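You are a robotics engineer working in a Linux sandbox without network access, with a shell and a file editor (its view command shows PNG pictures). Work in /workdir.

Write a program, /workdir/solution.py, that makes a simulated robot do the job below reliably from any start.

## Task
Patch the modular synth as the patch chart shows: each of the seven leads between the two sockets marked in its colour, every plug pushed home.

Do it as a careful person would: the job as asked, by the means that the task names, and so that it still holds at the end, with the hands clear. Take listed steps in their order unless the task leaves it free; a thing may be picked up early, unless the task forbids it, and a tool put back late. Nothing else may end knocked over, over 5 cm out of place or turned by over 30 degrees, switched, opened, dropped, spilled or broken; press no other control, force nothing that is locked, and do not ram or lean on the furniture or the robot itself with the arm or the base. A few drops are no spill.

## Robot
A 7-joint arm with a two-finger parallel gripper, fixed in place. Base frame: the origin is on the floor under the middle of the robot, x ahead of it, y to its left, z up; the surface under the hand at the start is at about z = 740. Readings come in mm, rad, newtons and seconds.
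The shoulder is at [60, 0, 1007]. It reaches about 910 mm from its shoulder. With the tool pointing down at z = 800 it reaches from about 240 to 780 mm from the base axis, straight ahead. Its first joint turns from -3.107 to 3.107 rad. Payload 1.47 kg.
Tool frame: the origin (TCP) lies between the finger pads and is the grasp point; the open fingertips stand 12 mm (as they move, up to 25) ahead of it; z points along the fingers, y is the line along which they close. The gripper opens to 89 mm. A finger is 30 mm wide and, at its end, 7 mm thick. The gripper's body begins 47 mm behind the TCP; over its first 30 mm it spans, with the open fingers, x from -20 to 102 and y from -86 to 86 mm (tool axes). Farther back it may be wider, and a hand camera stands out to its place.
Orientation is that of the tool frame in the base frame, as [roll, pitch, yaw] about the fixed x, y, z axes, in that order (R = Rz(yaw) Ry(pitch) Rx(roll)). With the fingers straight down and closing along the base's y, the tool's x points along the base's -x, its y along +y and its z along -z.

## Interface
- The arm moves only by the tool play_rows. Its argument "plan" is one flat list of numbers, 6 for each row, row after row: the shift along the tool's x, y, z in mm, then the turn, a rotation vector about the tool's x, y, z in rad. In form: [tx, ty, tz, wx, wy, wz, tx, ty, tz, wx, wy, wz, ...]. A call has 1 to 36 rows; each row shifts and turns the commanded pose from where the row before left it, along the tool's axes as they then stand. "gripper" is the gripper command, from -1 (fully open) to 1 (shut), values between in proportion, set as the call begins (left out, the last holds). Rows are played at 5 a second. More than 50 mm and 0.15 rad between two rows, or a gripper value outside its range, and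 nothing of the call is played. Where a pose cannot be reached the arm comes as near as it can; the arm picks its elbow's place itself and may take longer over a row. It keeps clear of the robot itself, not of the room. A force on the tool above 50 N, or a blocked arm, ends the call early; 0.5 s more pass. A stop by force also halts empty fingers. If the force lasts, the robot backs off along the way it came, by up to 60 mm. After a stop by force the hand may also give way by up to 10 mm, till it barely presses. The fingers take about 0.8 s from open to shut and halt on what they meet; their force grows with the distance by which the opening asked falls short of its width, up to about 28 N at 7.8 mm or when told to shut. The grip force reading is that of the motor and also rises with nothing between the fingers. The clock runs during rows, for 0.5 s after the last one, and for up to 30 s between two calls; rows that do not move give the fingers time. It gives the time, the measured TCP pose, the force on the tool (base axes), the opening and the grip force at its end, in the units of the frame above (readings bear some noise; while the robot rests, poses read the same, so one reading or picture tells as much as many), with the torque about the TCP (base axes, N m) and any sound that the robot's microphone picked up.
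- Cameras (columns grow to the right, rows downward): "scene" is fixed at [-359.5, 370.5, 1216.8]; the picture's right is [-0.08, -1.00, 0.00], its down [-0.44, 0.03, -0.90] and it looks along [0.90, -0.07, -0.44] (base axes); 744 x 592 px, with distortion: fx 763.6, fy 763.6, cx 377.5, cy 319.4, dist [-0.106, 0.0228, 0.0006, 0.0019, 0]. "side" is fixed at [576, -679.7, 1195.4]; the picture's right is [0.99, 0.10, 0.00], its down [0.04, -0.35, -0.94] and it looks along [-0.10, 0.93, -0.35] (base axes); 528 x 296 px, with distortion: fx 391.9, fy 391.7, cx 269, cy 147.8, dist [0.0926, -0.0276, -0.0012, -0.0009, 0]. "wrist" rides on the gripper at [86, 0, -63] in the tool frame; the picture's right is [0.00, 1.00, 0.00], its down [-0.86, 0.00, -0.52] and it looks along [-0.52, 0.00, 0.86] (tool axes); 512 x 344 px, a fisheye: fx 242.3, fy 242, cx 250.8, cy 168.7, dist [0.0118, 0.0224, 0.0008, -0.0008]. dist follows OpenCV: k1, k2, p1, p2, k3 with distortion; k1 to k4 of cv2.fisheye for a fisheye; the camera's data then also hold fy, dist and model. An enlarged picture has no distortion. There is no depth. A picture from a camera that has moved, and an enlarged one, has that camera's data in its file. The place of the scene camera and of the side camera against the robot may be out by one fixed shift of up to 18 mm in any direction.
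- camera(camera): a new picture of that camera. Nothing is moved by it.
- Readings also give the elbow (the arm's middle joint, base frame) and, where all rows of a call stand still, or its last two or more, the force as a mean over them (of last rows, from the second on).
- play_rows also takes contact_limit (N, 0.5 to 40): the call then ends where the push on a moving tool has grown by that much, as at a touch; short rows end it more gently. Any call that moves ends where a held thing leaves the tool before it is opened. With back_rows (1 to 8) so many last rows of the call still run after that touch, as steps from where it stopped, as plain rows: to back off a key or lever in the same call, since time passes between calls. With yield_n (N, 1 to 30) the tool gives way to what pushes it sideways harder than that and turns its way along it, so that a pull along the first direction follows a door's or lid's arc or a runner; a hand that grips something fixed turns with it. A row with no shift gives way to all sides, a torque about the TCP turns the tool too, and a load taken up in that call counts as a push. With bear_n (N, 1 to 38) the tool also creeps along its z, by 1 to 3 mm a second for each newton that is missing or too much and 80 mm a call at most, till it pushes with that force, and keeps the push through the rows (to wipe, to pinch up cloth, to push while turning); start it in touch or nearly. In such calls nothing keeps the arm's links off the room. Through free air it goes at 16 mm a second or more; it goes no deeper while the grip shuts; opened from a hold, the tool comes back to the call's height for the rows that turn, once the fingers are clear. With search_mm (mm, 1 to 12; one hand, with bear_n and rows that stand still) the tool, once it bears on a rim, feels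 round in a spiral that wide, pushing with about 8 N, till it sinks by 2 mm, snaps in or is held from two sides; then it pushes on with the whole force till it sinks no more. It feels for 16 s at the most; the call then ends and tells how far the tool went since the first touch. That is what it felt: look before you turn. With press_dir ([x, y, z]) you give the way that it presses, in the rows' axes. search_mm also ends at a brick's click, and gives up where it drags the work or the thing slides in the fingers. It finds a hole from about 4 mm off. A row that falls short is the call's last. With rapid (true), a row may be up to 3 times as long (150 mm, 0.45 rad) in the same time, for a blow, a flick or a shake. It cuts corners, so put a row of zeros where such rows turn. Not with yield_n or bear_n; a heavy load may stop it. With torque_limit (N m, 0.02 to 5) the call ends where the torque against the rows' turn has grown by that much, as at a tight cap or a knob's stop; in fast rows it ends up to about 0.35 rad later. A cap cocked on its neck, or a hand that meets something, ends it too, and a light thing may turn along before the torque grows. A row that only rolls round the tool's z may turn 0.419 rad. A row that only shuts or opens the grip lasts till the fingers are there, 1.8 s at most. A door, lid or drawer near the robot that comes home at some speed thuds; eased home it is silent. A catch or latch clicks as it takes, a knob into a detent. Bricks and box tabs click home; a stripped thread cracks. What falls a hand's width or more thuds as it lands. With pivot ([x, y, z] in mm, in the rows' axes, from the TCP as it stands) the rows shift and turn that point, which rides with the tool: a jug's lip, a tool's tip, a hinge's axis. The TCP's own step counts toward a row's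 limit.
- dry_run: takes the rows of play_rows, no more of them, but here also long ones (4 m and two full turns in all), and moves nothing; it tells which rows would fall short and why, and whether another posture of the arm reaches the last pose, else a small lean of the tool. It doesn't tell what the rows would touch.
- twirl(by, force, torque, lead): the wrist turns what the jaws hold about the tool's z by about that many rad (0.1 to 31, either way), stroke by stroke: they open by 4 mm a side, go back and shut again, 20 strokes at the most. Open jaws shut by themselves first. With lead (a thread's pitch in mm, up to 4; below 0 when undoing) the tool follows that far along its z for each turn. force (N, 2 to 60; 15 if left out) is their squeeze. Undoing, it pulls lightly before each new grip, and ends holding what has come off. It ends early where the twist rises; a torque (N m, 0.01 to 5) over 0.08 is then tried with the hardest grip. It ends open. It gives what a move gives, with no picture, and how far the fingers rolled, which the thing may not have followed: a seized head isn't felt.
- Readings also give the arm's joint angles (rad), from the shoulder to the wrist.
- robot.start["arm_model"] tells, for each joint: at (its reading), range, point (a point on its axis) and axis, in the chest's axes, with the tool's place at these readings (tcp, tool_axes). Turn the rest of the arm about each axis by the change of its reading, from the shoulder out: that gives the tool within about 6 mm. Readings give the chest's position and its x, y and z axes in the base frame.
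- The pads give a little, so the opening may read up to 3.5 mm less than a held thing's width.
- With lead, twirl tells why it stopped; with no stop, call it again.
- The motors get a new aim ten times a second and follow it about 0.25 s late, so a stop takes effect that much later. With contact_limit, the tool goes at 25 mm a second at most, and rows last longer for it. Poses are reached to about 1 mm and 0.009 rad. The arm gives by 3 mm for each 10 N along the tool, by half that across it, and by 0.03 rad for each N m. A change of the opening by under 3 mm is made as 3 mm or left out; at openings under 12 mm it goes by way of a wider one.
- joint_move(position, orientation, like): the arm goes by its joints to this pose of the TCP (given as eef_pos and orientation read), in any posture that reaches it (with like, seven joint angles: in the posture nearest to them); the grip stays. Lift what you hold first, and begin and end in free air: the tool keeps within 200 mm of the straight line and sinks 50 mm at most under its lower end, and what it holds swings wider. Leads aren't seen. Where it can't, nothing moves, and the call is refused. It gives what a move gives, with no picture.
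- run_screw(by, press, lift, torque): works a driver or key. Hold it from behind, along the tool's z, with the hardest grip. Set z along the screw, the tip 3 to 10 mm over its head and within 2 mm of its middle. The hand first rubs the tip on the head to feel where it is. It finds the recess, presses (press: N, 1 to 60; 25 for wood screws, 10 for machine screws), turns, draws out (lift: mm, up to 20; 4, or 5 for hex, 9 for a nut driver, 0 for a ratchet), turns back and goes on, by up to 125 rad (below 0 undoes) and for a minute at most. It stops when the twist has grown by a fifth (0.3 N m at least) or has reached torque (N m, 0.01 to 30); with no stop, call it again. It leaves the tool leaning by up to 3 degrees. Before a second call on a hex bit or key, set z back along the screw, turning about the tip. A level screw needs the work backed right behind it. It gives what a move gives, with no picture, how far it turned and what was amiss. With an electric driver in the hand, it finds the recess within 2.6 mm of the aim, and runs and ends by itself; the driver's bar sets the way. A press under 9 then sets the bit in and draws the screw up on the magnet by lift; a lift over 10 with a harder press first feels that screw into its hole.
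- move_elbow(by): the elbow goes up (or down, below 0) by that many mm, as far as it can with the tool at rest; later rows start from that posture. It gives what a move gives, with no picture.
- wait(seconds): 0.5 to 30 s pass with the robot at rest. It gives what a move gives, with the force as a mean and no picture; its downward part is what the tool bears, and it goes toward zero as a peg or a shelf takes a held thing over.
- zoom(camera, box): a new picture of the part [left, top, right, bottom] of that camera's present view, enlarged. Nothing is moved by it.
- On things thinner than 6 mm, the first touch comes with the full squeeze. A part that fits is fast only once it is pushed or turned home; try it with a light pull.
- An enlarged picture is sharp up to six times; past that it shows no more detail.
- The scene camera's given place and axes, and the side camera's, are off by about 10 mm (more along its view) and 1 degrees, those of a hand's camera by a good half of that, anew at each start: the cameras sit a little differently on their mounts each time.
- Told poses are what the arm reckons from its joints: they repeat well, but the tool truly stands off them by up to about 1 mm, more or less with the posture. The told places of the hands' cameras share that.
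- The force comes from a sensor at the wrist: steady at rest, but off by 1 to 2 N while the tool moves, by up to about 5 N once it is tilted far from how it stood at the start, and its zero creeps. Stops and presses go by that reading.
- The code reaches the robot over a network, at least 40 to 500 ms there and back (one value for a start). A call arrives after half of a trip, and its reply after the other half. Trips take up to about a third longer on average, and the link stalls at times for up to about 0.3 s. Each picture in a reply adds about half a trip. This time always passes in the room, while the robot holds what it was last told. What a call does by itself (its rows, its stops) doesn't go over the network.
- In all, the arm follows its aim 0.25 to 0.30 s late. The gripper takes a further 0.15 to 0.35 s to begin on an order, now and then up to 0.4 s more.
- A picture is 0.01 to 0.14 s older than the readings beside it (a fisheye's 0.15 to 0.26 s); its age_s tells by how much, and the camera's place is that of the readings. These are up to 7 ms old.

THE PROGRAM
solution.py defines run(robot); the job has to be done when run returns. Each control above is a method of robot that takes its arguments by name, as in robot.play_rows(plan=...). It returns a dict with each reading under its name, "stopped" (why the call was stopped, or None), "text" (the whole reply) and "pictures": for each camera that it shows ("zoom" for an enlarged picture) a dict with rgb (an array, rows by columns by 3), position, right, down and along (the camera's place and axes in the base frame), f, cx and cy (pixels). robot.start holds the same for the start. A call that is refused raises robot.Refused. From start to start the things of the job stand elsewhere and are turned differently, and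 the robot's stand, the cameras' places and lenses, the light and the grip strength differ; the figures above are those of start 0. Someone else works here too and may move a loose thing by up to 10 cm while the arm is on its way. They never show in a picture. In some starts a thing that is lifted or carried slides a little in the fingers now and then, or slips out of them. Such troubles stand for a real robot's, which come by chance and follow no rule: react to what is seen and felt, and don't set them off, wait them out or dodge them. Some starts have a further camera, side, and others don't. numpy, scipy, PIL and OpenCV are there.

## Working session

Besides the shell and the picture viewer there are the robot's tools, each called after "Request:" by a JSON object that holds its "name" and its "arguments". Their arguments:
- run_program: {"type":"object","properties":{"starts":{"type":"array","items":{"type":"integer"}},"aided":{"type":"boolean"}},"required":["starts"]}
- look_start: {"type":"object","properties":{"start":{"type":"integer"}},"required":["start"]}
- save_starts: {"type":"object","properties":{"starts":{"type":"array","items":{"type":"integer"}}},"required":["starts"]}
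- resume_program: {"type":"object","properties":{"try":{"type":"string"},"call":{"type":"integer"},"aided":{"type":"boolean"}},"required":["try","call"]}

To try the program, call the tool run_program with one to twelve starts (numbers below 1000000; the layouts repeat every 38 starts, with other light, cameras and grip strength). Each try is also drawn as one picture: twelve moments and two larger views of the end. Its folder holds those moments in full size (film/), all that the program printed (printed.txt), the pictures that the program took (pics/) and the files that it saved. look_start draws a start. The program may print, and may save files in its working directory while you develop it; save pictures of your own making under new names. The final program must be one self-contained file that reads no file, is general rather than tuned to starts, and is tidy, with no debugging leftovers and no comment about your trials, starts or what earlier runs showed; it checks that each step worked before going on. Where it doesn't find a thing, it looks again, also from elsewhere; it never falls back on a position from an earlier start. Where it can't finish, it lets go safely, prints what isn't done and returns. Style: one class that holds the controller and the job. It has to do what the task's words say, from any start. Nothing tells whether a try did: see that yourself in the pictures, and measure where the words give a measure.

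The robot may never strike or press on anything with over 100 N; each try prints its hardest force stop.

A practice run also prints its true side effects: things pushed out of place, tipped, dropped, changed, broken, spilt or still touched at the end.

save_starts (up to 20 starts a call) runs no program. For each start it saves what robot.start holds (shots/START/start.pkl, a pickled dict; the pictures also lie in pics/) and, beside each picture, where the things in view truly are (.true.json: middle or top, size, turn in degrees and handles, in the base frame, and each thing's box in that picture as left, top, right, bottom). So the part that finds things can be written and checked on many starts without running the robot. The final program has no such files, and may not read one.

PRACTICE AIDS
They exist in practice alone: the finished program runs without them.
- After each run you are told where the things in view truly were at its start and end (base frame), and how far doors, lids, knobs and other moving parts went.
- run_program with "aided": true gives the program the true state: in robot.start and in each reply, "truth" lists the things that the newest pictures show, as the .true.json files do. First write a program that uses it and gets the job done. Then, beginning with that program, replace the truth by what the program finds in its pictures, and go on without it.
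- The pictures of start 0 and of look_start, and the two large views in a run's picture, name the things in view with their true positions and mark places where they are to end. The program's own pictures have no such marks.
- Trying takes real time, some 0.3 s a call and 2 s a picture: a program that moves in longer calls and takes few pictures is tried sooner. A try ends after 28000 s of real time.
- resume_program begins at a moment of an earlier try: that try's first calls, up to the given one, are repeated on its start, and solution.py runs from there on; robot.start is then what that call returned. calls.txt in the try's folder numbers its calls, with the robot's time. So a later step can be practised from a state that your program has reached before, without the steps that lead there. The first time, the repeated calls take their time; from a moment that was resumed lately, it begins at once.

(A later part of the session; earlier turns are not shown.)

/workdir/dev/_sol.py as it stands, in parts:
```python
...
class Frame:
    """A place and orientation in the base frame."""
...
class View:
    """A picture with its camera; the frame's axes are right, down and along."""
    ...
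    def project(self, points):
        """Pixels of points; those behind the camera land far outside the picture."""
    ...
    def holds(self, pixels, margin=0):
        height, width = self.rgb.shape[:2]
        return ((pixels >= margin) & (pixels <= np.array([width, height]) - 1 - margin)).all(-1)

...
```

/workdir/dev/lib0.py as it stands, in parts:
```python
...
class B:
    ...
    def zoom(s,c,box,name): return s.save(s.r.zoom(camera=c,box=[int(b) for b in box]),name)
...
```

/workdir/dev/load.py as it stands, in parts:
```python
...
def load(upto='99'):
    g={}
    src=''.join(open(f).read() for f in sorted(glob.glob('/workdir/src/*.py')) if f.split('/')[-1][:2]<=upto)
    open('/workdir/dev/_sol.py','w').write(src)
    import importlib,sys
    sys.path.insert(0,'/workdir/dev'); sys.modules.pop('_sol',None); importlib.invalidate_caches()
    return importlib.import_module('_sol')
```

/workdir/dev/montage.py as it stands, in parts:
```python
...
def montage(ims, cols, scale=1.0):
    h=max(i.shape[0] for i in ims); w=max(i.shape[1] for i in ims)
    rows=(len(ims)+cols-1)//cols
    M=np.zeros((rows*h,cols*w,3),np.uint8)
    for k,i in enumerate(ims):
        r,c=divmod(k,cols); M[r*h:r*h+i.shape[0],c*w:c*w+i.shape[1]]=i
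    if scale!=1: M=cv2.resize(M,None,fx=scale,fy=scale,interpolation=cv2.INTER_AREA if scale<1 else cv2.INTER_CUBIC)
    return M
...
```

```bash
cd /workdir; cat src/40_room.py src/60_job.py; cat dev/rec.py dev/e5.py dev/mk.py dev/load.py
```

```text
# ---------------------------------------------------------------- keeping clear of the room

def box_points(low, high, step):
    """Points all over the faces of a box."""
    ticks = [np.linspace(a, b, int(np.ceil((b - a) / step)) + 1) for a, b in zip(low, high)]
    points = np.stack(np.meshgrid(*ticks), -1).reshape(-1, 3)
    return points[((points == low) | (points == high)).any(1)]


def box_distance(points, low, high):
    out = np.maximum(np.subtract(low, points), np.subtract(points, high))
    return np.linalg.norm(np.maximum(out, 0), axis=-1) + np.minimum(out.max(-1), 0)


def hand_outline(opening):
    """Points on the hand, in the tool frame, and the room that each should have."""
    half = opening / 2
    fingers = np.vstack([box_points((-15, half, -10), (15, half + 8, CORNER[2]), 10),
                         box_points((-11, half, -25), (11, half + 16, 12), 16)])
    body = np.vstack([box_points(low, high, 22) for low, high in (
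        ((-14, -max(54, half + 42), -75), (14, max(54, half + 42), -30)),
        ((-22, -53, -70), (22, 53, -42)), ((-32, -53, -110), (32, 53, -70)),
        ((-39, -50, -180), (39, 50, -110)), ((-58, -22, -122), (-30, 22, -72)),
        ((72, -14, -92), (107, 14, -44)), ((40, -8, -122), (72, 8, -90)))])
    points = np.vstack([fingers, fingers * [1, -1, 1], body])
    return points, np.where(np.arange(len(points)) < 2 * len(fingers), 0.0, 4.0)


def link_spheres(joint_points, tool_places):
    """Centres of spheres of LINK_RADIUS that cover forearm and wrist."""
    elbow, wrist, flange = joint_points[:, 3], joint_points[:, 5], joint_points[:, 6]
    back = unit(flange - tool_places)
    return np.stack([elbow + (wrist - elbow) * share for share in (0.3, 0.55, 0.8, 1.0)]
                    + [flange + back * 50, flange + back * 95], 1)


@dataclass
class Room:
    """What stands in the way: table, synth, chart, standing plugs and the unknown to the sides."""
    synth: Frame
    chart: Frame
    column: np.ndarray
    plugs: tuple = ()

    def distance(self, points, near=None):
        """How far points are from all but the table; around `near` nothing unknown stands."""
        local = self.synth.into(points)
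        gap = np.minimum(box_distance(local, (-CASE_U, CASE_V[0], -99), (CASE_U, CASE_V[1], 2)),
                         box_distance(local, (-170, KNOB_V - 12, 0), (170, KNOB_V + 12, 20)))
        gap = np.minimum(gap, box_distance(self.chart.into(points), *CHART_BOX))
        gap = np.minimum(gap, np.maximum(np.linalg.norm(points[..., :2] - self.column[:2], axis=-1) - 85,
                                         points[..., 2] - self.column[2] - 80))
        for socket in self.plugs:
            off = local - socket_place(socket)
            radial = np.linalg.norm(off[..., :2], axis=-1) - BARREL_RADIUS
            gap = np.minimum(gap, np.maximum(radial, off[..., 2] - PLUG_BACK - 4))
        aside = np.maximum(WORK_U - np.abs(local[..., 0]), points[..., 2] - TABLE - UNKNOWN_HEIGHT)
        if near is not None:
            aside = np.maximum(aside, 115 - np.linalg.norm((points - near)[..., :2], axis=-1))
        return np.minimum(np.minimum(gap, aside), WORK_V - local[..., 1])

    def clearance(self, poses, opening, spheres=None, near=None):
        """The room to spare at each pose, for the hand and, if given, for the links' spheres."""
        outline, room = hand_outline(opening)
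        points = np.array([pose.out(outline) for pose in poses])
        gap = (np.minimum(self.distance(points, near), points[..., 2] - TABLE + 4) - room).min(1)
        if spheres is not None:
            links = np.minimum(self.distance(spheres, near), spheres[..., 2] - TABLE)
            gap = np.minimum(gap, links.min(1) - LINK_RADIUS)
        return gap

    def hides(self, eye, point):
        line = point + np.linspace(0.06, 1, 40)[:, None] * (eye - point)
        return self.distance(line, point).min() < 0


def glide(start, goal, winding=0):
    """Poses, a row apart, from start to goal; the camera's heading takes so many extra turns."""
    a, b = stance(start.R), stance(goal.R)
    b[2] = a[2] + wrapped(b[2] - a[2]) + 2 * np.pi * winding
    count = int(max(np.linalg.norm(goal.p - start.p) / 45,
                    np.hypot(np.linalg.norm(b[:2] - a[:2]), b[2] - a[2]) / 0.135)) + 1
    while True:
        poses = [Frame(start.p + (goal.p - start.p) * share, from_stance(a + (b - a) * share))
                 for share in np.arange(count + 1) / count]
        if max(np.linalg.norm(turn_between(p.R, q.R)) for p, q in zip(poses, poses[1:])) < 0.145:
            return poses[1:]
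        count += 1


def rows_along(start, poses):
    rows = []
    for pose in poses:
        rows.append(np.r_[start.into(pose.p), turn_between(start.R, pose.R) @ start.R])
        start = pose
    return rows


# ---------------------------------------------------------------- the controller and the job

class Failed(Exception):
    """A step did not work."""


class Patcher:
    def __init__(self, robot):
        self.robot = robot
        self.chain = Chain.of(robot.start)
        self.note(robot.start)
        self.wrist = View.of(robot.start["pictures"]["wrist"])
        self.eye = Frame(self.tool.into(self.wrist.frame.p), self.tool.R.T @ self.wrist.frame.R)
        self.mount = np.zeros(6)
        self.room = None
        self.sightings = []
        self.grey = None
        self.holding = None

    # ------------------------------------------------------------ moving

    def note(self, reply):
        self.reply = reply
        self.tool = Frame(np.array(reply["eef_pos"], float),
                          Rotation.from_euler("xyz", reply["orientation"]).as_matrix())
        self.joints = np.array(reply["joint angles"], float)
        self.force = np.array(reply["wrist_force"], float)
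        self.opening = reply["gripper_width"]

    def play(self, rows, opening=None, **options):
        """Play rows; returns why they were stopped, if they were."""
        if opening is not None:
            options["gripper"] = float(np.clip(1 - opening / 44.5, -1, 1))
        for first in range(0, len(rows), 36):
            self.note(self.robot.play_rows(plan=np.ravel(rows[first:first + 36]).tolist(), **options))
            if self.reply["stopped"]:
                return self.reply["stopped"]
        return None

    def follow(self, poses, still=0, **options):
        return self.play(rows_along(self.tool, poses) + [np.zeros(6)] * still, **options)

    def spare(self, poses, postures, opening, near=None):
        places, _, points, _ = self.chain.forward(postures)
        return self.room.clearance(poses, opening, link_spheres(points, places), near)

    def route(self, start, joints, goal, opening, near=None, heights=(0, 60, 140, 260), longest=1.6 * np.pi):
        """The cheapest clear way to a pose, as (cost, poses, last posture), or None."""
        ends = self.room.clearance([start, goal], opening, near=near)
        best = None
        turning = wrapped(stance(goal.R)[2] - stance(start.R)[2])
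        for winding in (0, -np.sign(turning)):
            if abs(turning + 2 * np.pi * winding) > longest:
                continue
            for height in heights:
                level = min(start.p[2], goal.p[2]) + height
                stops = [start] + [end.shifted(UP * (level - end.p[2])) if level > end.p[2] + 5 else None
                                   for end in (start, goal)] + [goal]
                poses = glide(start, stops[1]) if stops[1] else []
                poses += glide(stops[1] or start, stops[2] or goal, winding)
                poses += glide(stops[2], goal) if stops[2] else []
                places = np.array([pose.p for pose in poses])
                need = np.min([ends[k] + 0.1 * np.linalg.norm(places - end.p, axis=1) - 2
                               for k, end in enumerate((start, goal))] + [np.full(len(poses), 15.0)], 0)
                if (self.room.clearance(poses, opening, near=near) < need).any():
                    continue
                track, strain = self.chain.follow([poses], joints)
                if strain[0] > 2.5 or (self.spare(poses, track[0], opening, near) < np.minimum(need, 0)).any():
                    continue
                cost = 0.02 * len(poses) + 0.5 * strain[0] + self.chain.strain(track[:, -1])[0][0]
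                if best is None or cost < best[0]:
                    best = cost, poses, track[0, -1]
                break
        return best

    def swing(self, goal, opening, near):
        """A way by the joints to the easiest posture at a pose: rows before, postures, rows after."""
        for rise in (0, 120, 220, 320):
            ends = [end.shifted((UP - 0.3 * unit(end.p * [1, 1, 0])) * max(0, TABLE + 60 + rise - end.p[2]))
                    for end in (self.tool, goal)]
            before, after = glide(self.tool, ends[0]), glide(ends[1], goal)
            first, strain = self.chain.follow([before], self.joints)
            last, last_strain = self.chain.postures([goal])
            last, back_strain = self.chain.follow([glide(goal, ends[1])], last[0])
            if not np.isfinite(strain + last_strain + back_strain):
                continue
            postures = np.linspace(first[0, -1], last[0, -1], 25)
            poses = [Frame(*pose) for pose in zip(*self.chain.forward(postures)[:2])]
            floor = min(self.room.clearance([self.tool, goal], opening, near=near).min() - 2, 10)
            if (self.spare(poses, postures, opening, near).min() > 25
                    and self.room.clearance(before + after, opening, near=near).min() > floor):
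                places = np.array([pose.p for pose in poses])
                bow = np.linalg.norm(places - np.linspace(places[0], places[-1], 25), axis=1).max()
                stops = [24] if bow < 60 else [12, 24] if bow < 200 else [8, 16, 24]
                return before, [(poses[k], postures[k]) for k in stops], after
        return None

    def is_at(self, goal):
        return (np.linalg.norm(self.tool.p - goal.p) < 6
                and np.linalg.norm(turn_between(self.tool.R, goal.R)) < 0.04)

    def travel(self, goal, opening=None, near=None, still=0):
        """Go to a pose through free air: by rows, or by the joints where that is easier."""
        width = max(self.opening, opening or 0)
        easiest = self.chain.postures([goal])[1][0]
        way = self.route(self.tool, self.joints, goal, width, near)
        for attempt in range(2):
            swing = None
            if way is None or (not self.holding and way[0] > easiest + 0.55):
                swing = self.swing(goal, width, near)
            if swing:
                before, stops, after = swing
                if np.linalg.norm(before[-1].p - self.tool.p) > 1:
                    self.follow(before)
                try:
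                    for pose, posture in stops:
                        self.note(self.robot.joint_move(
                            position=pose.p.tolist(), like=posture.tolist(),
                            orientation=Rotation.from_matrix(pose.R).as_euler("xyz").tolist()))
                    way = 0, glide(self.tool, goal)
                except self.robot.Refused:
                    way = self.route(self.tool, self.joints, goal, width, near)
            if way is None:
                break
            stopped = self.follow(way[1], still, opening=opening)
            if self.is_at(goal):
                return
            if stopped and "force" in stopped:
                raise Failed(stopped)
            way = None
        raise Failed("no clear way")

    # ------------------------------------------------------------ looking

    def eye_pose(self, target, distance, R, slant=0.3):
        """The pose with this orientation whose camera sees the target, past the fingertips."""
        return Frame(target - R @ (self.eye.p + distance * np.array([-np.sin(slant), 0, np.cos(slant)])), R)

    def picture(self, target, radius):
        """An enlarged picture of what lies within a radius of the target."""
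        told = Frame(self.tool.out(self.eye.p), self.tool.R @ self.eye.R)
        camera = mounted(replace(self.wrist, frame=told), self.mount)
        size = np.array(camera.rgb.shape[1::-1])
        middle = np.clip(camera.project(target), 20, size - 20)
        half = max(22.0, camera.focal[0] * np.arctan2(radius, np.linalg.norm(target - camera.frame.p)))
        reach = np.minimum([half, 0.7 * half], np.minimum(middle, size - middle))
        box = np.round(np.r_[middle - reach, middle + reach]).astype(int).tolist()
        return mounted(View.of(self.robot.zoom(camera="wrist", box=box)["pictures"]["zoom"]), self.mount)

    def view_from(self, pose, target, radius, opening=None):
        self.travel(pose, opening, near=target, still=2)
        return self.picture(target, radius)

    def look_at(self, target, distance, radius, unlike=(), opening=None):
        """Look down on a place from an easy pose that is unlike those of some earlier views."""
        outward = np.cross(-UP, unit(target * [1, 1, 0]))[:2]
        poses = [self.eye_pose(target, distance, from_stance(np.r_[outward * lean, camera]))
                 for camera in stance(self.tool.R)[2] + np.radians(np.arange(0, 360, 30))
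                 for lean in (-0.2, 0.0, 0.25, 0.5)]
        postures, cost = self.chain.postures(poses)
        cost[self.spare(poses, postures, max(self.opening, opening or 0), target) < 20] = np.inf
        for k, pose in enumerate(poses):
            eye = pose.out(self.eye.p)
            sight = unit(eye - target)
            cost[k] += (0.15 * np.abs(postures[k] - self.joints).max() + 2 * (1 - sight[2])
                        + 3 * self.room.hides(eye, target + UP * 8)
                        + sum(3 * max(0, 1 - np.linalg.norm(sight - unit(view.frame.p - target)) / 0.45)
                              for view in unlike))
        for k in np.argsort(cost)[:4]:
            if np.isfinite(cost[k]):
                try:
                    return self.view_from(poses[k], target, radius, opening)
                except Failed:
                    continue
        raise Failed("no pose to look from")

    # ------------------------------------------------------------ learning the scene

    def front_pose(self, target, distance, side, lean, slant):
        """A pose that sees the target from in front of the synth, turned so far to the side."""
        camera = bearing_of(-self.room.synth.R[:, 1]) + np.radians(side)
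        return self.eye_pose(target, distance, leaning(camera, np.radians(lean)), slant)

    def sight_synth(self, view, reach):
        """Add the sockets in a view to the sightings, and fit synth and camera to all of these."""
        found = find_sockets(view, self.room.synth, reach)
        if len(found) < 6:
            return False
        sightings = self.sightings + [(unmounted(view, self.mount), found)]
        synth, mount, misfit = fit_synth(sightings, self.room.synth)
        if misfit > 0.12:
            return False
        self.sightings, self.room.synth, self.mount = sightings, synth, mount
        return True

    def find_synth(self):
        """Find the synth in the pictures at hand, then by looking around, and fit it coarsely."""
        pictures = self.robot.start["pictures"]
        views = [View.of(pictures[name]) for name in ("scene", "wrist")]
        for bearing in (None, 0.0, 0.8, -0.8):
            if bearing is not None:
                self.travel(Frame(450 * heading(bearing) + UP * (TABLE + 380), leaning(bearing + 1.5, 0)))
                views = [View.of(self.robot.camera(camera=name)["pictures"][name]) for name in ("scene", "wrist")]
            for guess in synth_candidates(views, 2):
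                self.room = Room(guess, chart_frame(guess, 0, 215, 0), self.chain.points[0])
                try:
                    view = self.view_from(self.front_pose(guess.p, 340, 60, -5, 0.3), guess.p, 240, OPEN)
                except Failed:
                    continue
                self.room.synth = synth_near(view, guess, 60)[0]
                self.sightings = []
                if self.sight_synth(view, 12):
                    self.grey = light_grey(view, self.room.synth)
                    return
        raise Failed("the synth was not found")

    def read_patch(self):
        """Find the chart and read which two sockets each colour joins."""
        self.room.chart = chart_frame(self.room.synth, 0, 215, 0)
        for side, distance in ((15, 420), (0, 400), (-20, 380), (25, 380)):
            target = self.room.chart.p
            try:
                view = self.view_from(self.front_pose(target, distance, side, -42, 0.42), target, 310)
            except Failed:
                continue
            chart, fit = find_chart(view, self.room.synth)
            if fit > 0.55:
                self.room.chart = chart
                marked = read_chart(view, chart)
                if fit > 0.75 and len(marked) == len(COLOURS) and all(len(pair) == 2 for pair in marked.values()):
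                    return marked
        raise Failed("the chart could not be read")

    def calibrate(self):
        """Look at the sockets from poses like those of the work, to learn how the camera sits."""
        for u, distance, side, lean in ((-90, 170, -10, -30), (0, 190, 0, -35), (90, 170, 20, -30),
                                        (40, 230, 90, 25), (-40, 230, -90, 25)):
            target = self.room.synth.out([u, 0, 0])
            try:
                view = self.view_from(self.front_pose(target, distance, side, lean, 0.42), target, 0.62 * distance)
            except Failed:
                continue
            self.sight_synth(view, 25 if len(self.sightings) < 3 else 8)
        if len(self.sightings) < 4:
            raise Failed("the sockets could not be measured")
import pickle, time, sys, os
np.set_printoptions(precision=2, suppress=True, linewidth=200)
class Rec:
    """dev proxy: logs calls and keeps replies"""
    def __init__(s, robot, n=0):
        s._r=robot; s.start=robot.start; s.Refused=robot.Refused; s.n=n; s.log=[]; s.t0=time.time(); s.truth=robot.start.get('truth'); s.quiet=False
    def __getattr__(s, name):
        f=getattr(s._r,name)
        def call(**k):
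            s.n+=1; t=time.time()
            r=f(**k)
            s.log.append((s.n,name,k,r))
            if r.get('truth') is not None and r.get('pictures'): s.truth=r['truth']
            if not s.quiet:
                o={a:(np.round(b,2).tolist() if isinstance(b,(list,float)) else b) for a,b in k.items() if a!='plan'}
                if 'eef_pos' in r: print(f"   [{s.n} t={r['t']} rt={time.time()-s.t0:.0f}] {name} {len(k.get('plan',[]))//6} {o} p={r['eef_pos']} F={r['wrist_force']} w={r['gripper_width']} q={np.round(r['joint angles'],1).tolist()}", r.get('heard',''), (r['stopped'] or '')[:70], r.get('fell short',''))
                else: print(f"   [{s.n}] {name} {o}", r['text'][:200] if name=='dry_run' else '')
            return r
        return call
    def dump(s, name='log.pkl'):
        pickle.dump((s.start,s.log),open(name,'wb'))
def run(robot):
    rb=Rec(robot); j=Patcher(rb); keep={'views':[]}
    def K(v,tag): keep['views'].append((tag,v,rb.truth,j.tool)); return v
    try:
        j.find_synth(); print('SYN',j.room.synth.p,j.mount,j.grey)
        print(j.read_patch(), j.room.synth.into(j.room.chart.p))
        j.calibrate(); print('SYN',j.room.synth.p,j.mount*[1,1,1,57,57,57],len(j.sightings))
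        syn=j.room.synth
        for u,v in ((-290,-10),(0,-170),(290,-10)):
            T=syn.out([u,v,-47])
            try: K(j.look_at(T,400,290),'survey')
            except Failed as e: print('FAILED',e)
        plugs=[t for _,_,tr,_ in keep['views'] for t in tr if t['name'].endswith('plug')]
        for name in ('orange','yellow','white','red'):
            ps=sorted([t for t in plugs if t['name'].startswith(name)],key=lambda t:np.hypot(*t['centre'][:2]))
            if not ps: print('no',name); continue
            t=ps[0]; c=np.array(t['centre']); yaw=np.radians(t['yaw']); a=np.array([np.sin(yaw),-np.cos(yaw),0])
            try:
                K(j.look_at(c,280,170,opening=22),'mid '+name)
                R=leaning(bearing_of(a),0); g=Frame(c-6.5*a+UP*(55-4)-R@CORNER,R)
                K(j.view_from(g,c,50),'close '+name)
            except Failed as e: print('FAILED',name,e)
    except Failed as e: print('FAILED',e)
    finally:
        pk=lambda v:dict(rgb=v.rgb,p=v.frame.p,R=v.frame.R,focal=v.focal,centre=v.centre)
        pickle.dump(dict(views=[(tag,pk(v),tr,(tl.p,tl.R)) for tag,v,tr,tl in keep['views']],grey=j.grey,synth=(j.room.synth.p,j.room.synth.R),chart=(j.room.chart.p,j.room.chart.R),mount=j.mount),open('data.pkl','wb'))
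        rb.dump()
import sys,glob
src=''.join(open(f).read() for f in sorted(glob.glob('/workdir/src/*.py')))
for n in sys.argv[1:]: src+='\n\n'+open(f'/workdir/dev/{n}.py').read()
compile(src,'solution.py','exec'); open('/workdir/solution.py','w').write(src); print(len(src.splitlines()),'lines')
import glob
def load(upto='99'):
    g={}
    src=''.join(open(f).read() for f in sorted(glob.glob('/workdir/src/*.py')) if f.split('/')[-1][:2]<=upto)
    open('/workdir/dev/_sol.py','w').write(src)
    import importlib,sys
    sys.path.insert(0,'/workdir/dev'); sys.modules.pop('_sol',None); importlib.invalidate_caches()
    return importlib.import_module('_sol')
```

View /workdir/start0/pics/000_scene.png

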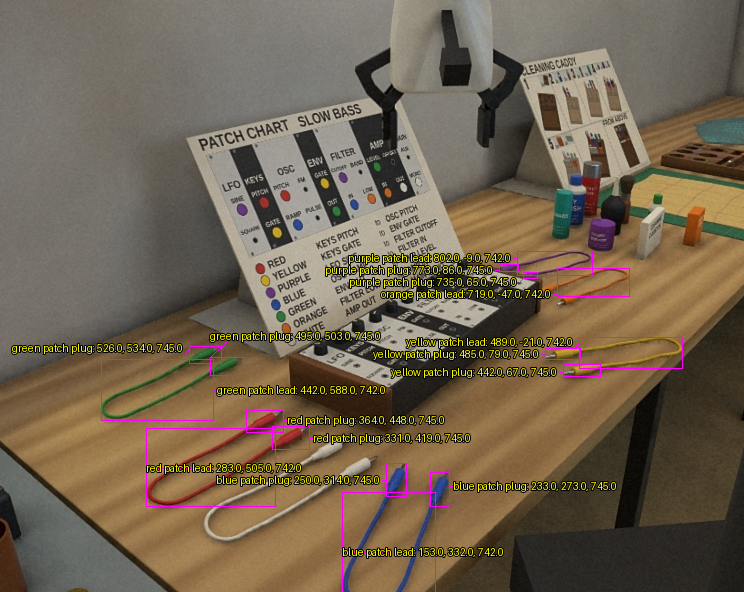

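```bash
cd /workdir; ls runs/013_start1 runs/013_start1/pics; cat dev/montage.py; python3 - <<'E'
import pickle,numpy as np
for s in (1,5,8,9,12,13,16,19,22,23,24,27):
    d=pickle.load(open(f'runs/013_start{s}/data.pkl','rb'))
    print(s,[ (v[0],v[1]['rgb'].shape[:2]) for v in d['views']], np.round(d['grey']))
E
```

```text
runs/013_start1:
calls.txt
data.pkl
film
film.png
log.pkl
pics
printed.txt
solution.py

runs/013_start1/pics:
000_scene.json
000_scene.png
000_side.json
000_side.png
000_wrist.json
000_wrist.png
005_zoom.json
005_zoom.png
008_zoom.json
008_zoom.png
011_zoom.json
011_zoom.png
013_zoom.json
013_zoom.png
016_zoom.json
016_zoom.png
018_zoom.json
018_zoom.png
021_zoom.json
021_zoom.png
023_zoom.json
023_zoom.png
026_zoom.json
026_zoom.png
028_zoom.json
028_zoom.png
031_zoom.json
031_zoom.png
033_zoom.json
033_zoom.png
036_zoom.json
036_zoom.png
039_zoom.json
039_zoom.png
import sys, cv2, numpy as np
def montage(ims, cols, scale=1.0):
    h=max(i.shape[0] for i in ims); w=max(i.shape[1] for i in ims)
    rows=(len(ims)+cols-1)//cols
    M=np.zeros((rows*h,cols*w,3),np.uint8)
    for k,i in enumerate(ims):
        r,c=divmod(k,cols); M[r*h:r*h+i.shape[0],c*w:c*w+i.shape[1]]=i
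    if scale!=1: M=cv2.resize(M,None,fx=scale,fy=scale,interpolation=cv2.INTER_AREA if scale<1 else cv2.INTER_CUBIC)
    return M
if __name__=='__main__':
    out,cols,scale=sys.argv[1],int(sys.argv[2]),float(sys.argv[3])
    ims=[]
    for f in sys.argv[4:]:
        i=cv2.imread(f); cv2.putText(i,f[-32:],(3,14),0,0.45,(0,255,255),1); ims.append(i)
    cv2.imwrite(out,montage(ims,cols,scale))
1 [('survey', (512, 512)), ('survey', (512, 512)), ('survey', (512, 512)), ('mid yellow', (512, 512)), ('close yellow', (512, 512)), ('mid red', (512, 512)), ('close red', (512, 512))] [165. 160. 139.]
5 [('survey', (512, 512)), ('survey', (512, 512)), ('survey', (512, 512)), ('mid yellow', (512, 512)), ('close yellow', (512, 512)), ('mid red', (512, 512)), ('close red', (512, 512))] [189. 187. 168.]
8 [('survey', (512, 512)), ('survey', (512, 512)), ('survey', (512, 512)), ('mid yellow', (512, 512)), ('close yellow', (512, 512)), ('mid red', (512, 512)), ('close red', (512, 512))] [195. 183. 158.]
9 [('survey', (512, 512)), ('survey', (512, 512)), ('survey', (512, 512)), ('mid yellow', (512, 512)), ('close yellow', (512, 512)), ('mid red', (512, 512)), ('close red', (512, 512))] [184. 191. 191.]
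12 [('survey', (512, 512)), ('survey', (512, 512)), ('survey', (512, 512)), ('mid yellow', (512, 512)), ('close yellow', (512, 512)), ('mid red', (512, 512)), ('close red', (512, 512))] [175. 172. 157.]
13 [('survey', (512, 512)), ('survey', (512, 512)), ('survey', (512, 512)), ('mid yellow', (512, 512)), ('close yellow', (512, 512)), ('mid red', (512, 512)), ('close red', (512, 512))] [186. 187. 178.]
16 [('survey', (512, 512)), ('survey', (512, 512)), ('survey', (512, 512)), ('mid yellow', (512, 512)), ('close yellow', (512, 512)), ('mid red', (512, 512)), ('close red', (512, 512))] [179. 184. 171.]
19 [('survey', (512, 512)), ('survey', (512, 512)), ('survey', (512, 512)), ('mid yellow', (512, 512)), ('close yellow', (512, 512)), ('mid red', (512, 512)), ('close red', (512, 512))] [193. 174. 151.]
22 [('survey', (512, 512)), ('survey', (512, 512)), ('survey', (512, 512)), ('mid yellow', (512, 512)), ('close yellow', (512, 512)), ('mid red', (512, 512)), ('close red', (512, 512))] [205. 194. 173.]
23 [('survey', (512, 512)), ('survey', (512, 512)), ('survey', (512, 512)), ('mid yellow', (512, 512)), ('close yellow', (512, 512)), ('mid red', (512, 512)), ('close red', (512, 512))] [212. 225. 207.]
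24 [] [154. 154. 148.]
27 [('survey', (512, 512)), ('survey', (512, 512)), ('survey', (512, 512)), ('mid yellow', (512, 512)), ('close yellow', (512, 512)), ('mid red', (512, 512)), ('close red', (512, 512))] [154. 151. 145.]
```

```bash
cd /workdir; python3 - <<'E'
import pickle,numpy as np,cv2,sys
sys.path.insert(0,'dev')
from montage import montage
for name,ss in (('a',(1,9,23)),):
    ims=[]
    for s in ss:
        d=pickle.load(open(f'runs/013_start{s}/data.pkl','rb'))
        ims+= [v[1]['rgb'][...,::-1] for v in d['views'] if v[0] in('survey','mid red')]
    cv2.imwrite(f'dev/out/sv_{name}.png',montage(ims,4,0.85))
ims=[]
for s in (1,5,8,9,12,13):
    d=pickle.load(open(f'runs/013_start{s}/data.pkl','rb'))
    ims+= [v[1]['rgb'][...,::-1] for v in d['views'] if v[0].startswith('close')]
cv2.imwrite(f'dev/out/cl.png',montage(ims,4,0.75))
E
```

```text
(no output)
```

View /workdir/dev/out/sv_a.png

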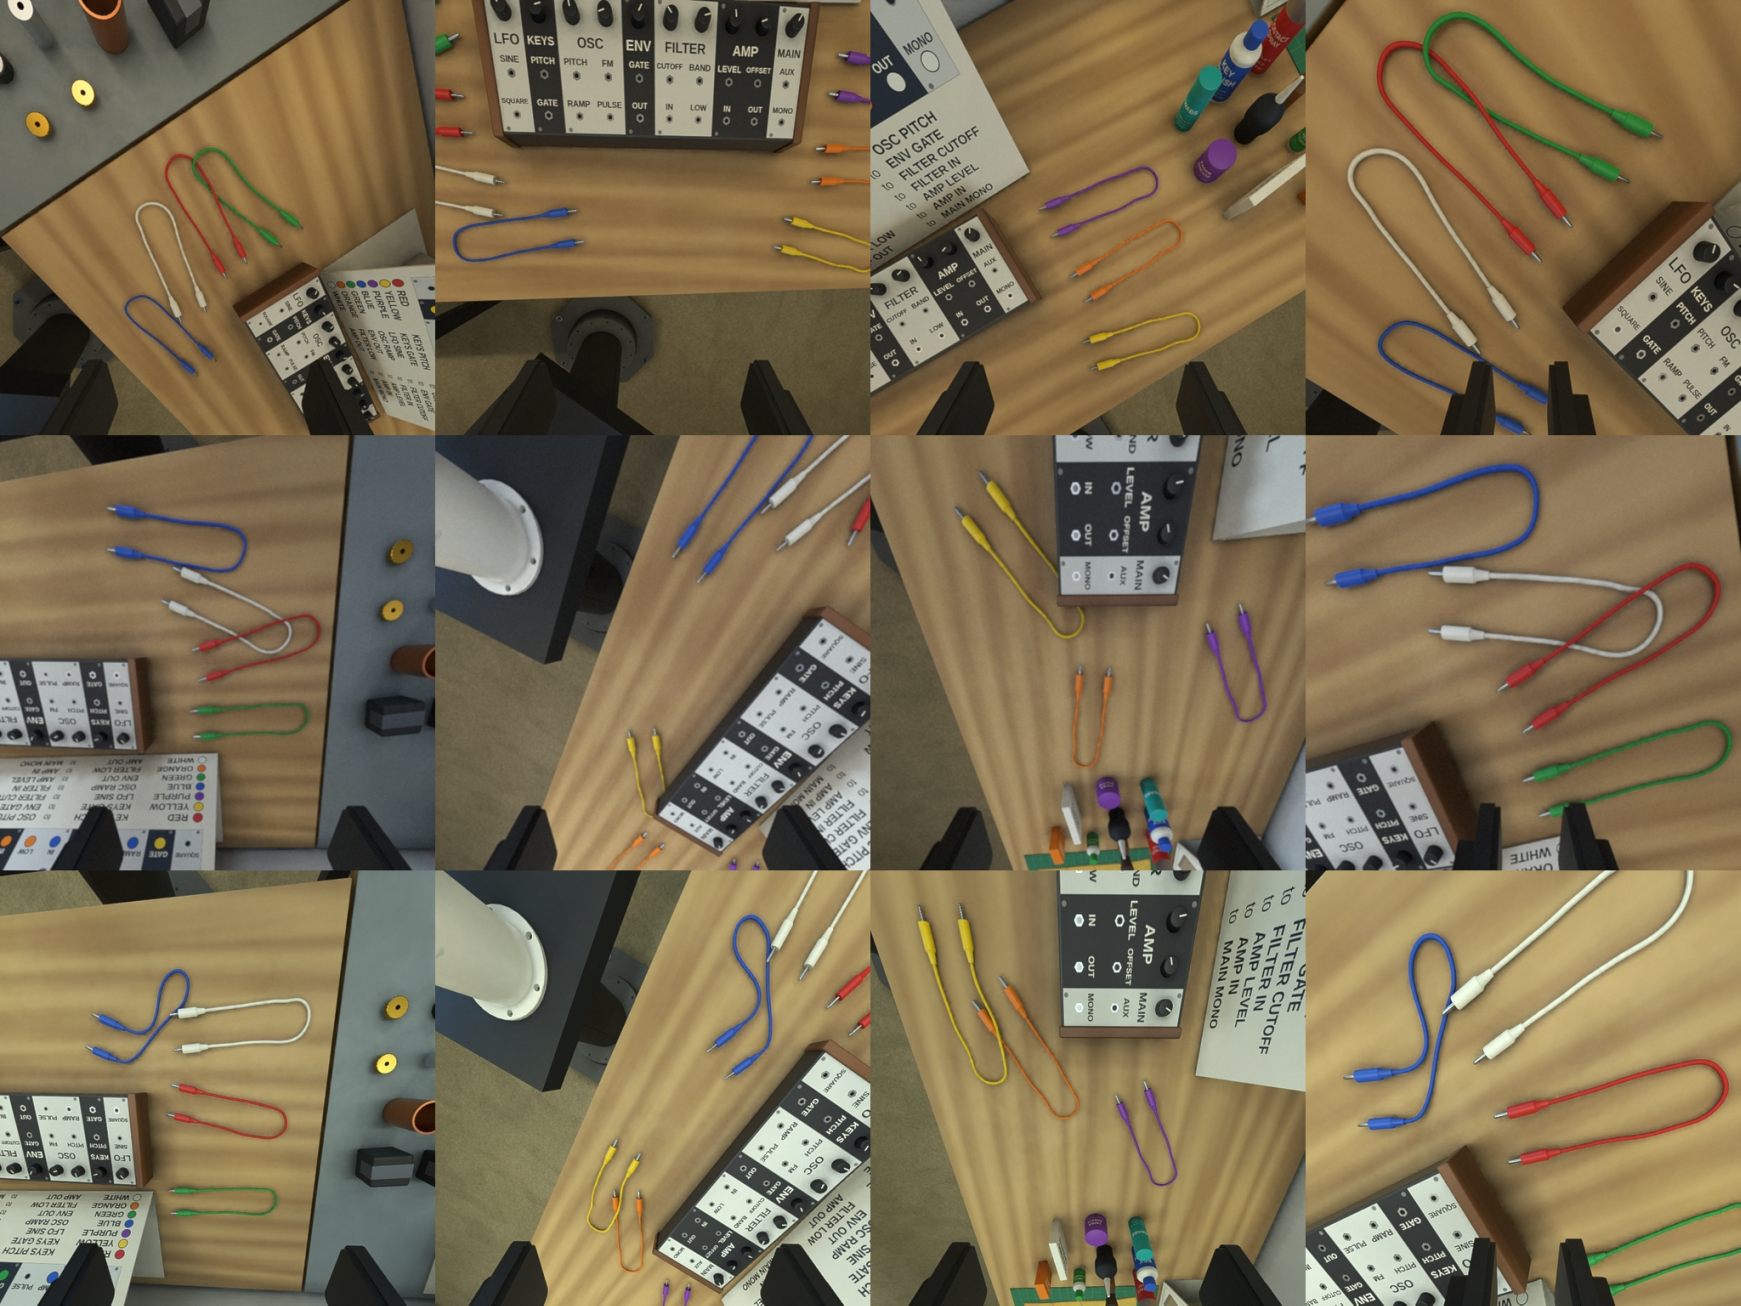

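View /workdir/dev/out/cl.png

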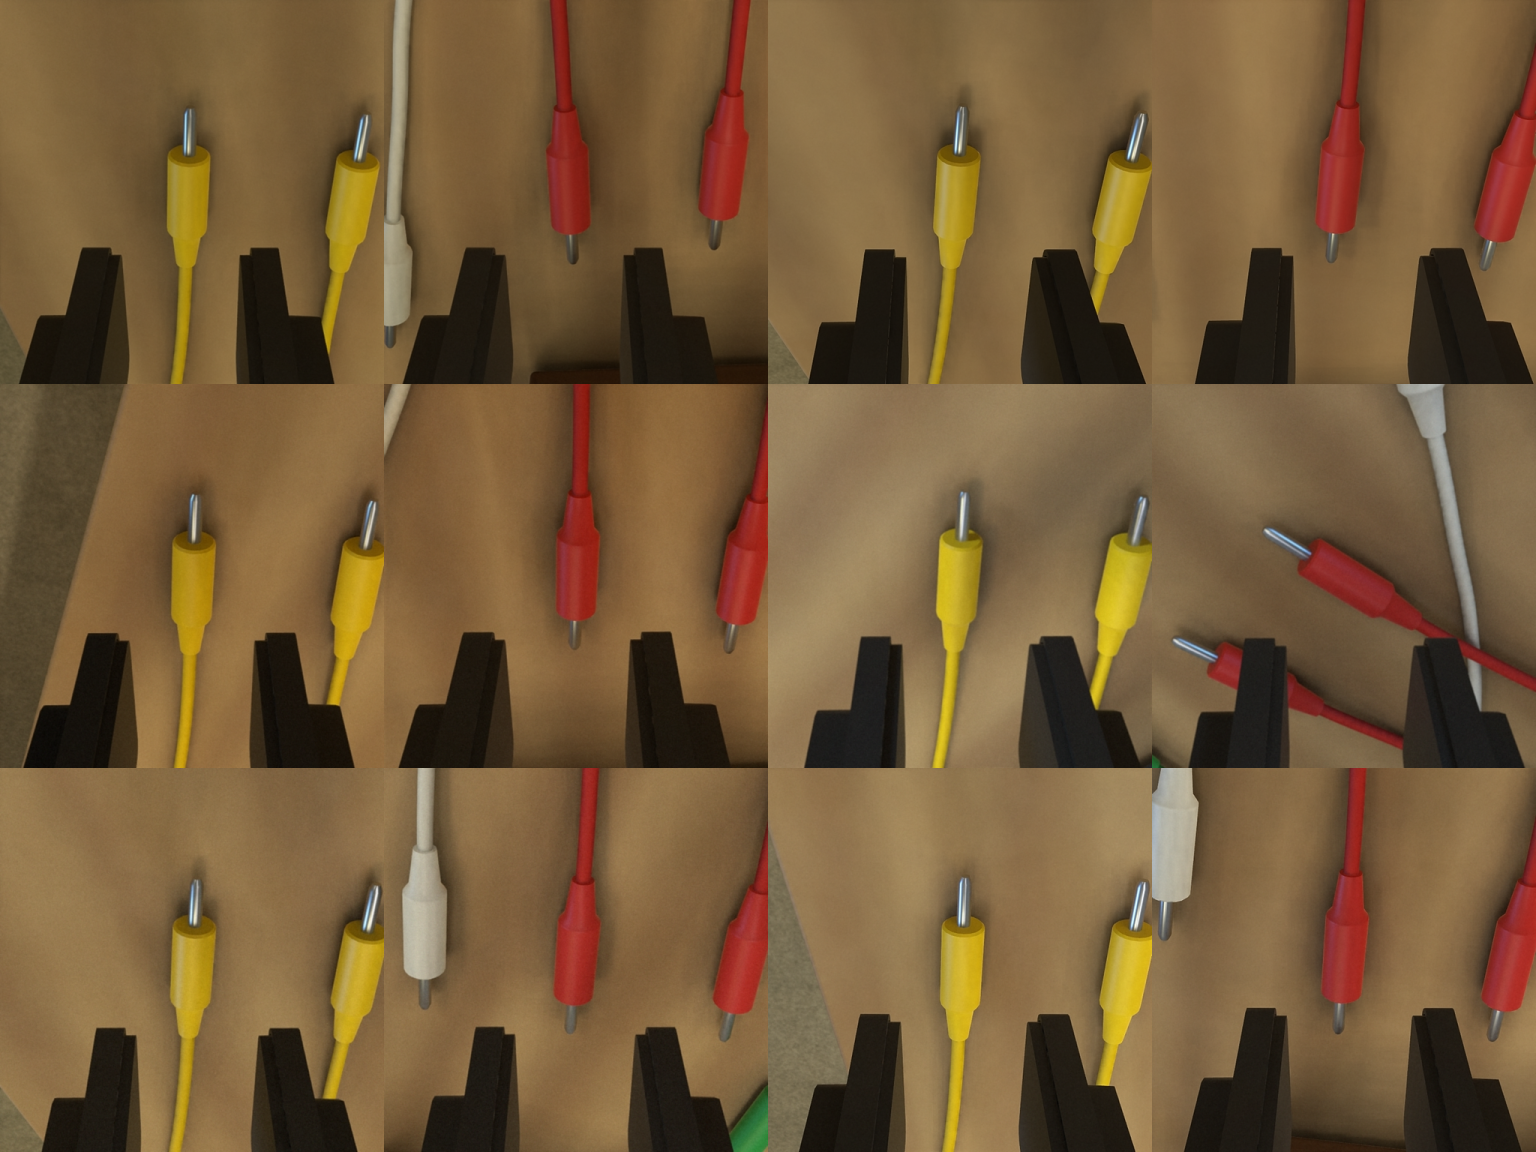

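```bash
cd /workdir; python3 - <<'E'
import pickle,numpy as np,cv2,sys,glob
sys.path.insert(0,'dev')
from montage import montage
ims=[cv2.imread(f'runs/004_start0/pics/0{k}_zoom.png') for k in (18,21,28)]
d=pickle.load(open(f'runs/013_start1/data.pkl','rb'))
v=[v for v in d['views'] if v[0]=='close yellow'][0][1]['rgb'][...,::-1]
ims.append(cv2.resize(v[130:386,125:381],None,fx=2,fy=2,interpolation=cv2.INTER_CUBIC))
cv2.imwrite('dev/out/inh.png',montage(ims,4,0.9))
print(glob.glob('runs/0*/pics/*zoom.png')[:0]); 
for r in sorted(glob.glob('runs/00*')+glob.glob('runs/01[01]*')): print(r,[f.split('/')[-1] for f in sorted(glob.glob(r+'/pics/*.png'))], [f.split('/')[-1] for f in glob.glob(r+'/*.pkl')])
E
```

```text
[]
runs/003_start0 ['000_scene.png', '000_side.png', '000_wrist.png', '002_wrist.png', '003_zoom.png', '004_zoom.png', '006_zoom.png', '007_zoom.png', '008_zoom.png', '009_zoom.png', '011_wrist.png', '012_zoom.png', '015_wrist.png', '016_zoom.png', '017_zoom.png', '024_wrist.png', '025_zoom.png', '026_zoom.png'] ['d.pkl', 'c.pkl', 'j.pkl', 'k.pkl', 'm.pkl', 'i.pkl', 'a.pkl', 'b.pkl', 'g.pkl', 'e.pkl', 'l.pkl', 'b2.pkl', 'h.pkl', 'b3.pkl', 'f.pkl']
runs/004_start0 ['000_scene.png', '000_side.png', '000_wrist.png', '007_zoom.png', '008_wrist.png', '012_zoom.png', '013_zoom.png', '017_zoom.png', '018_zoom.png', '020_zoom.png', '021_zoom.png', '025_scene.png', '026_zoom.png', '027_zoom.png', '028_zoom.png'] ['d.pkl', 'c.pkl', 'j.pkl', 'k.pkl', 'i.pkl', 'a.pkl', 'b.pkl', 'g.pkl', 'e.pkl', 'l.pkl', 'h.pkl', 'f.pkl']
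runs/005_start0 ['027_zoom.png', '028_zoom.png', '037_zoom.png', '047_zoom.png', '059_zoom.png', '060_zoom.png'] ['j.pkl', 'l.pkl']
runs/006_start0 ['027_side.png', '029_side.png', '030_zoom.png', '033_side.png', '034_zoom.png', '035_zoom.png', '036_zoom.png'] ['j.pkl', 'l.pkl']
runs/007_start0 ['035_side.png', '036_zoom.png', '040_side.png', '041_zoom.png', '056_side.png', '057_zoom.png', '058_zoom.png'] ['j.pkl', 'l.pkl']
runs/008_start0 ['046_side.png', '067_side.png', '068_zoom.png', '069_zoom.png'] ['j.pkl', 'l.pkl']
runs/009_start0 ['047_side.png', '052_zoom.png', '057_zoom.png', '065_zoom.png'] ['j.pkl']
runs/010_start0 ['021_zoom.png', '022_zoom.png', '025_zoom.png', '026_zoom.png', '028_zoom.png', '029_zoom.png', '032_zoom.png', '033_zoom.png'] ['j.pkl']
runs/011_start0 ['031_zoom.png', '037_zoom.png', '043_zoom.png', '049_zoom.png', '055_zoom.png'] []
```

View /workdir/dev/out/inh.png

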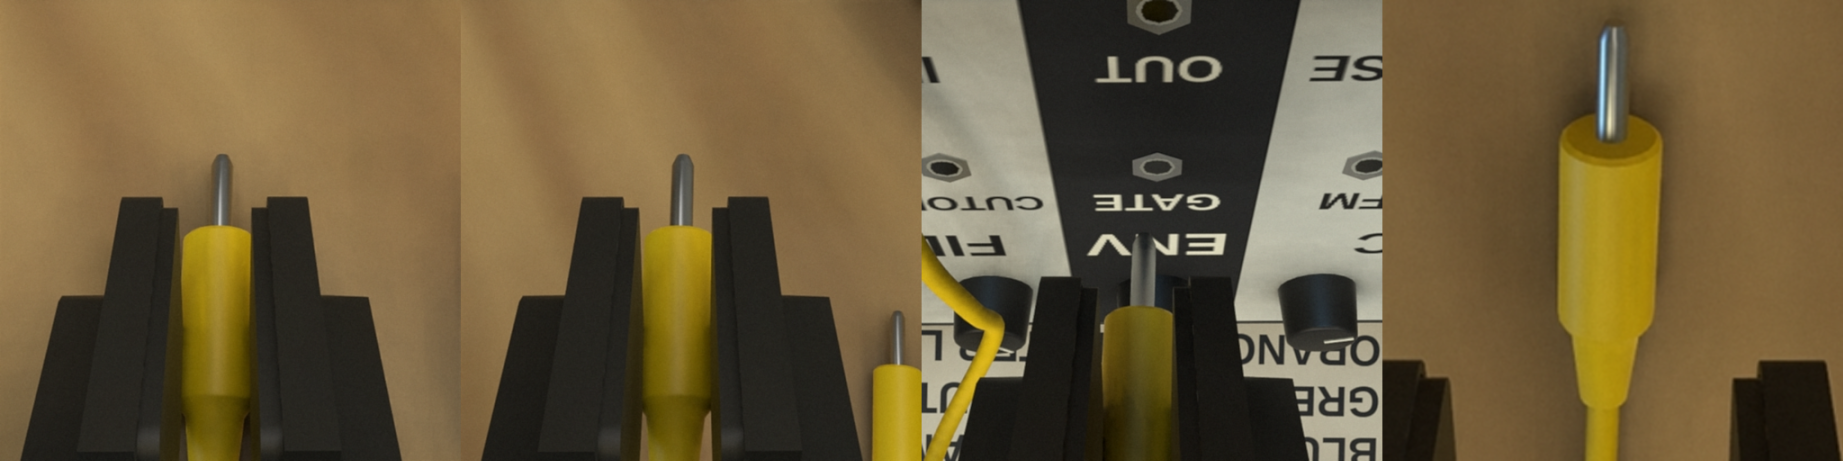

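```bash
cd /workdir; cat > dev/data.py <<'E'
import pickle,numpy as np,sys
sys.path.insert(0,'/workdir/dev')
from load import load
S=load()
STARTS=(1,5,8,9,12,13,16,19,22,23,27)
def get(s):
    d=pickle.load(open(f'/workdir/runs/013_start{s}/data.pkl','rb'))
    d['views']=[(tag,S.View(v['rgb'],S.Frame(v['p'],v['R']),v['focal'],v['centre']),tr,S.Frame(*tl)) for tag,v,tr,tl in d['views']]
    d['synth']=S.Frame(*d['synth']); d['chart']=S.Frame(*d['chart'])
    return d
E
cat > dev/t_col.py <<'E'
from data import *
import cv2
np.set_printoptions(precision=2,suppress=True,linewidth=200)
H=np.zeros((600,600)); acc={}
for s in STARTS:
    d=get(s); g=d['grey']
    for tag,v,tr,tl in d['views']:
        rgb=cv2.GaussianBlur(v.rgb.astype(np.float32),(0,0),0.7)/g
        tot=rgb.sum(-1); c=rgb/(tot[...,None]+1e-3)
        m=tot>0.6
        np.add.at(H,(np.clip(599-c[...,2][m]*700,0,599).astype(int),np.clip(c[...,0][m]*700,0,599).astype(int)),1)
        for t in tr:
            if t['name'].endswith('plug'):
                px=v.project(np.array(t['centre'],float))
                if v.holds(px,5):
                    x,y=np.round(px).astype(int); acc.setdefault(t['name'].split()[0],[]).append(np.r_[s,rgb[y,x]])
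for k,a in acc.items():
    a=np.array(a); print(k,len(a),np.percentile(a[:,1:],[10,50,90],axis=0).round(2).tolist())
img=cv2.applyColorMap((np.log1p(H)/np.log1p(H.max())*255).astype(np.uint8),cv2.COLORMAP_TURBO)
for t in np.arange(0,.85,.1):
    cv2.putText(img,f'{t:.1f}',(int(t*700),595),0,0.4,(255,255,255)); cv2.putText(img,f'{t:.1f}',(0,int(599-t*700)),0,0.4,(255,255,255))
cv2.imwrite('/workdir/dev/out/chroma.png',cv2.resize(img,None,fx=1.5,fy=1.5))
E
cd dev; python3 t_col.py
```

```text
red 71 [[0.83, 0.25, 0.22], [0.89, 0.3, 0.29], [1.0, 0.35, 0.34]]
purple 52 [[0.22, 0.19, 0.21], [0.64, 0.38, 0.86], [0.71, 0.44, 0.97]]
blue 66 [[0.22, 0.38, 0.75], [0.28, 0.43, 0.87], [0.33, 0.49, 0.99]]
green 45 [[0.24, 0.63, 0.31], [0.29, 0.69, 0.37], [0.34, 0.79, 0.44]]
yellow 95 [[0.97, 0.82, 0.15], [1.1, 0.93, 0.25], [1.23, 1.05, 0.34]]
```

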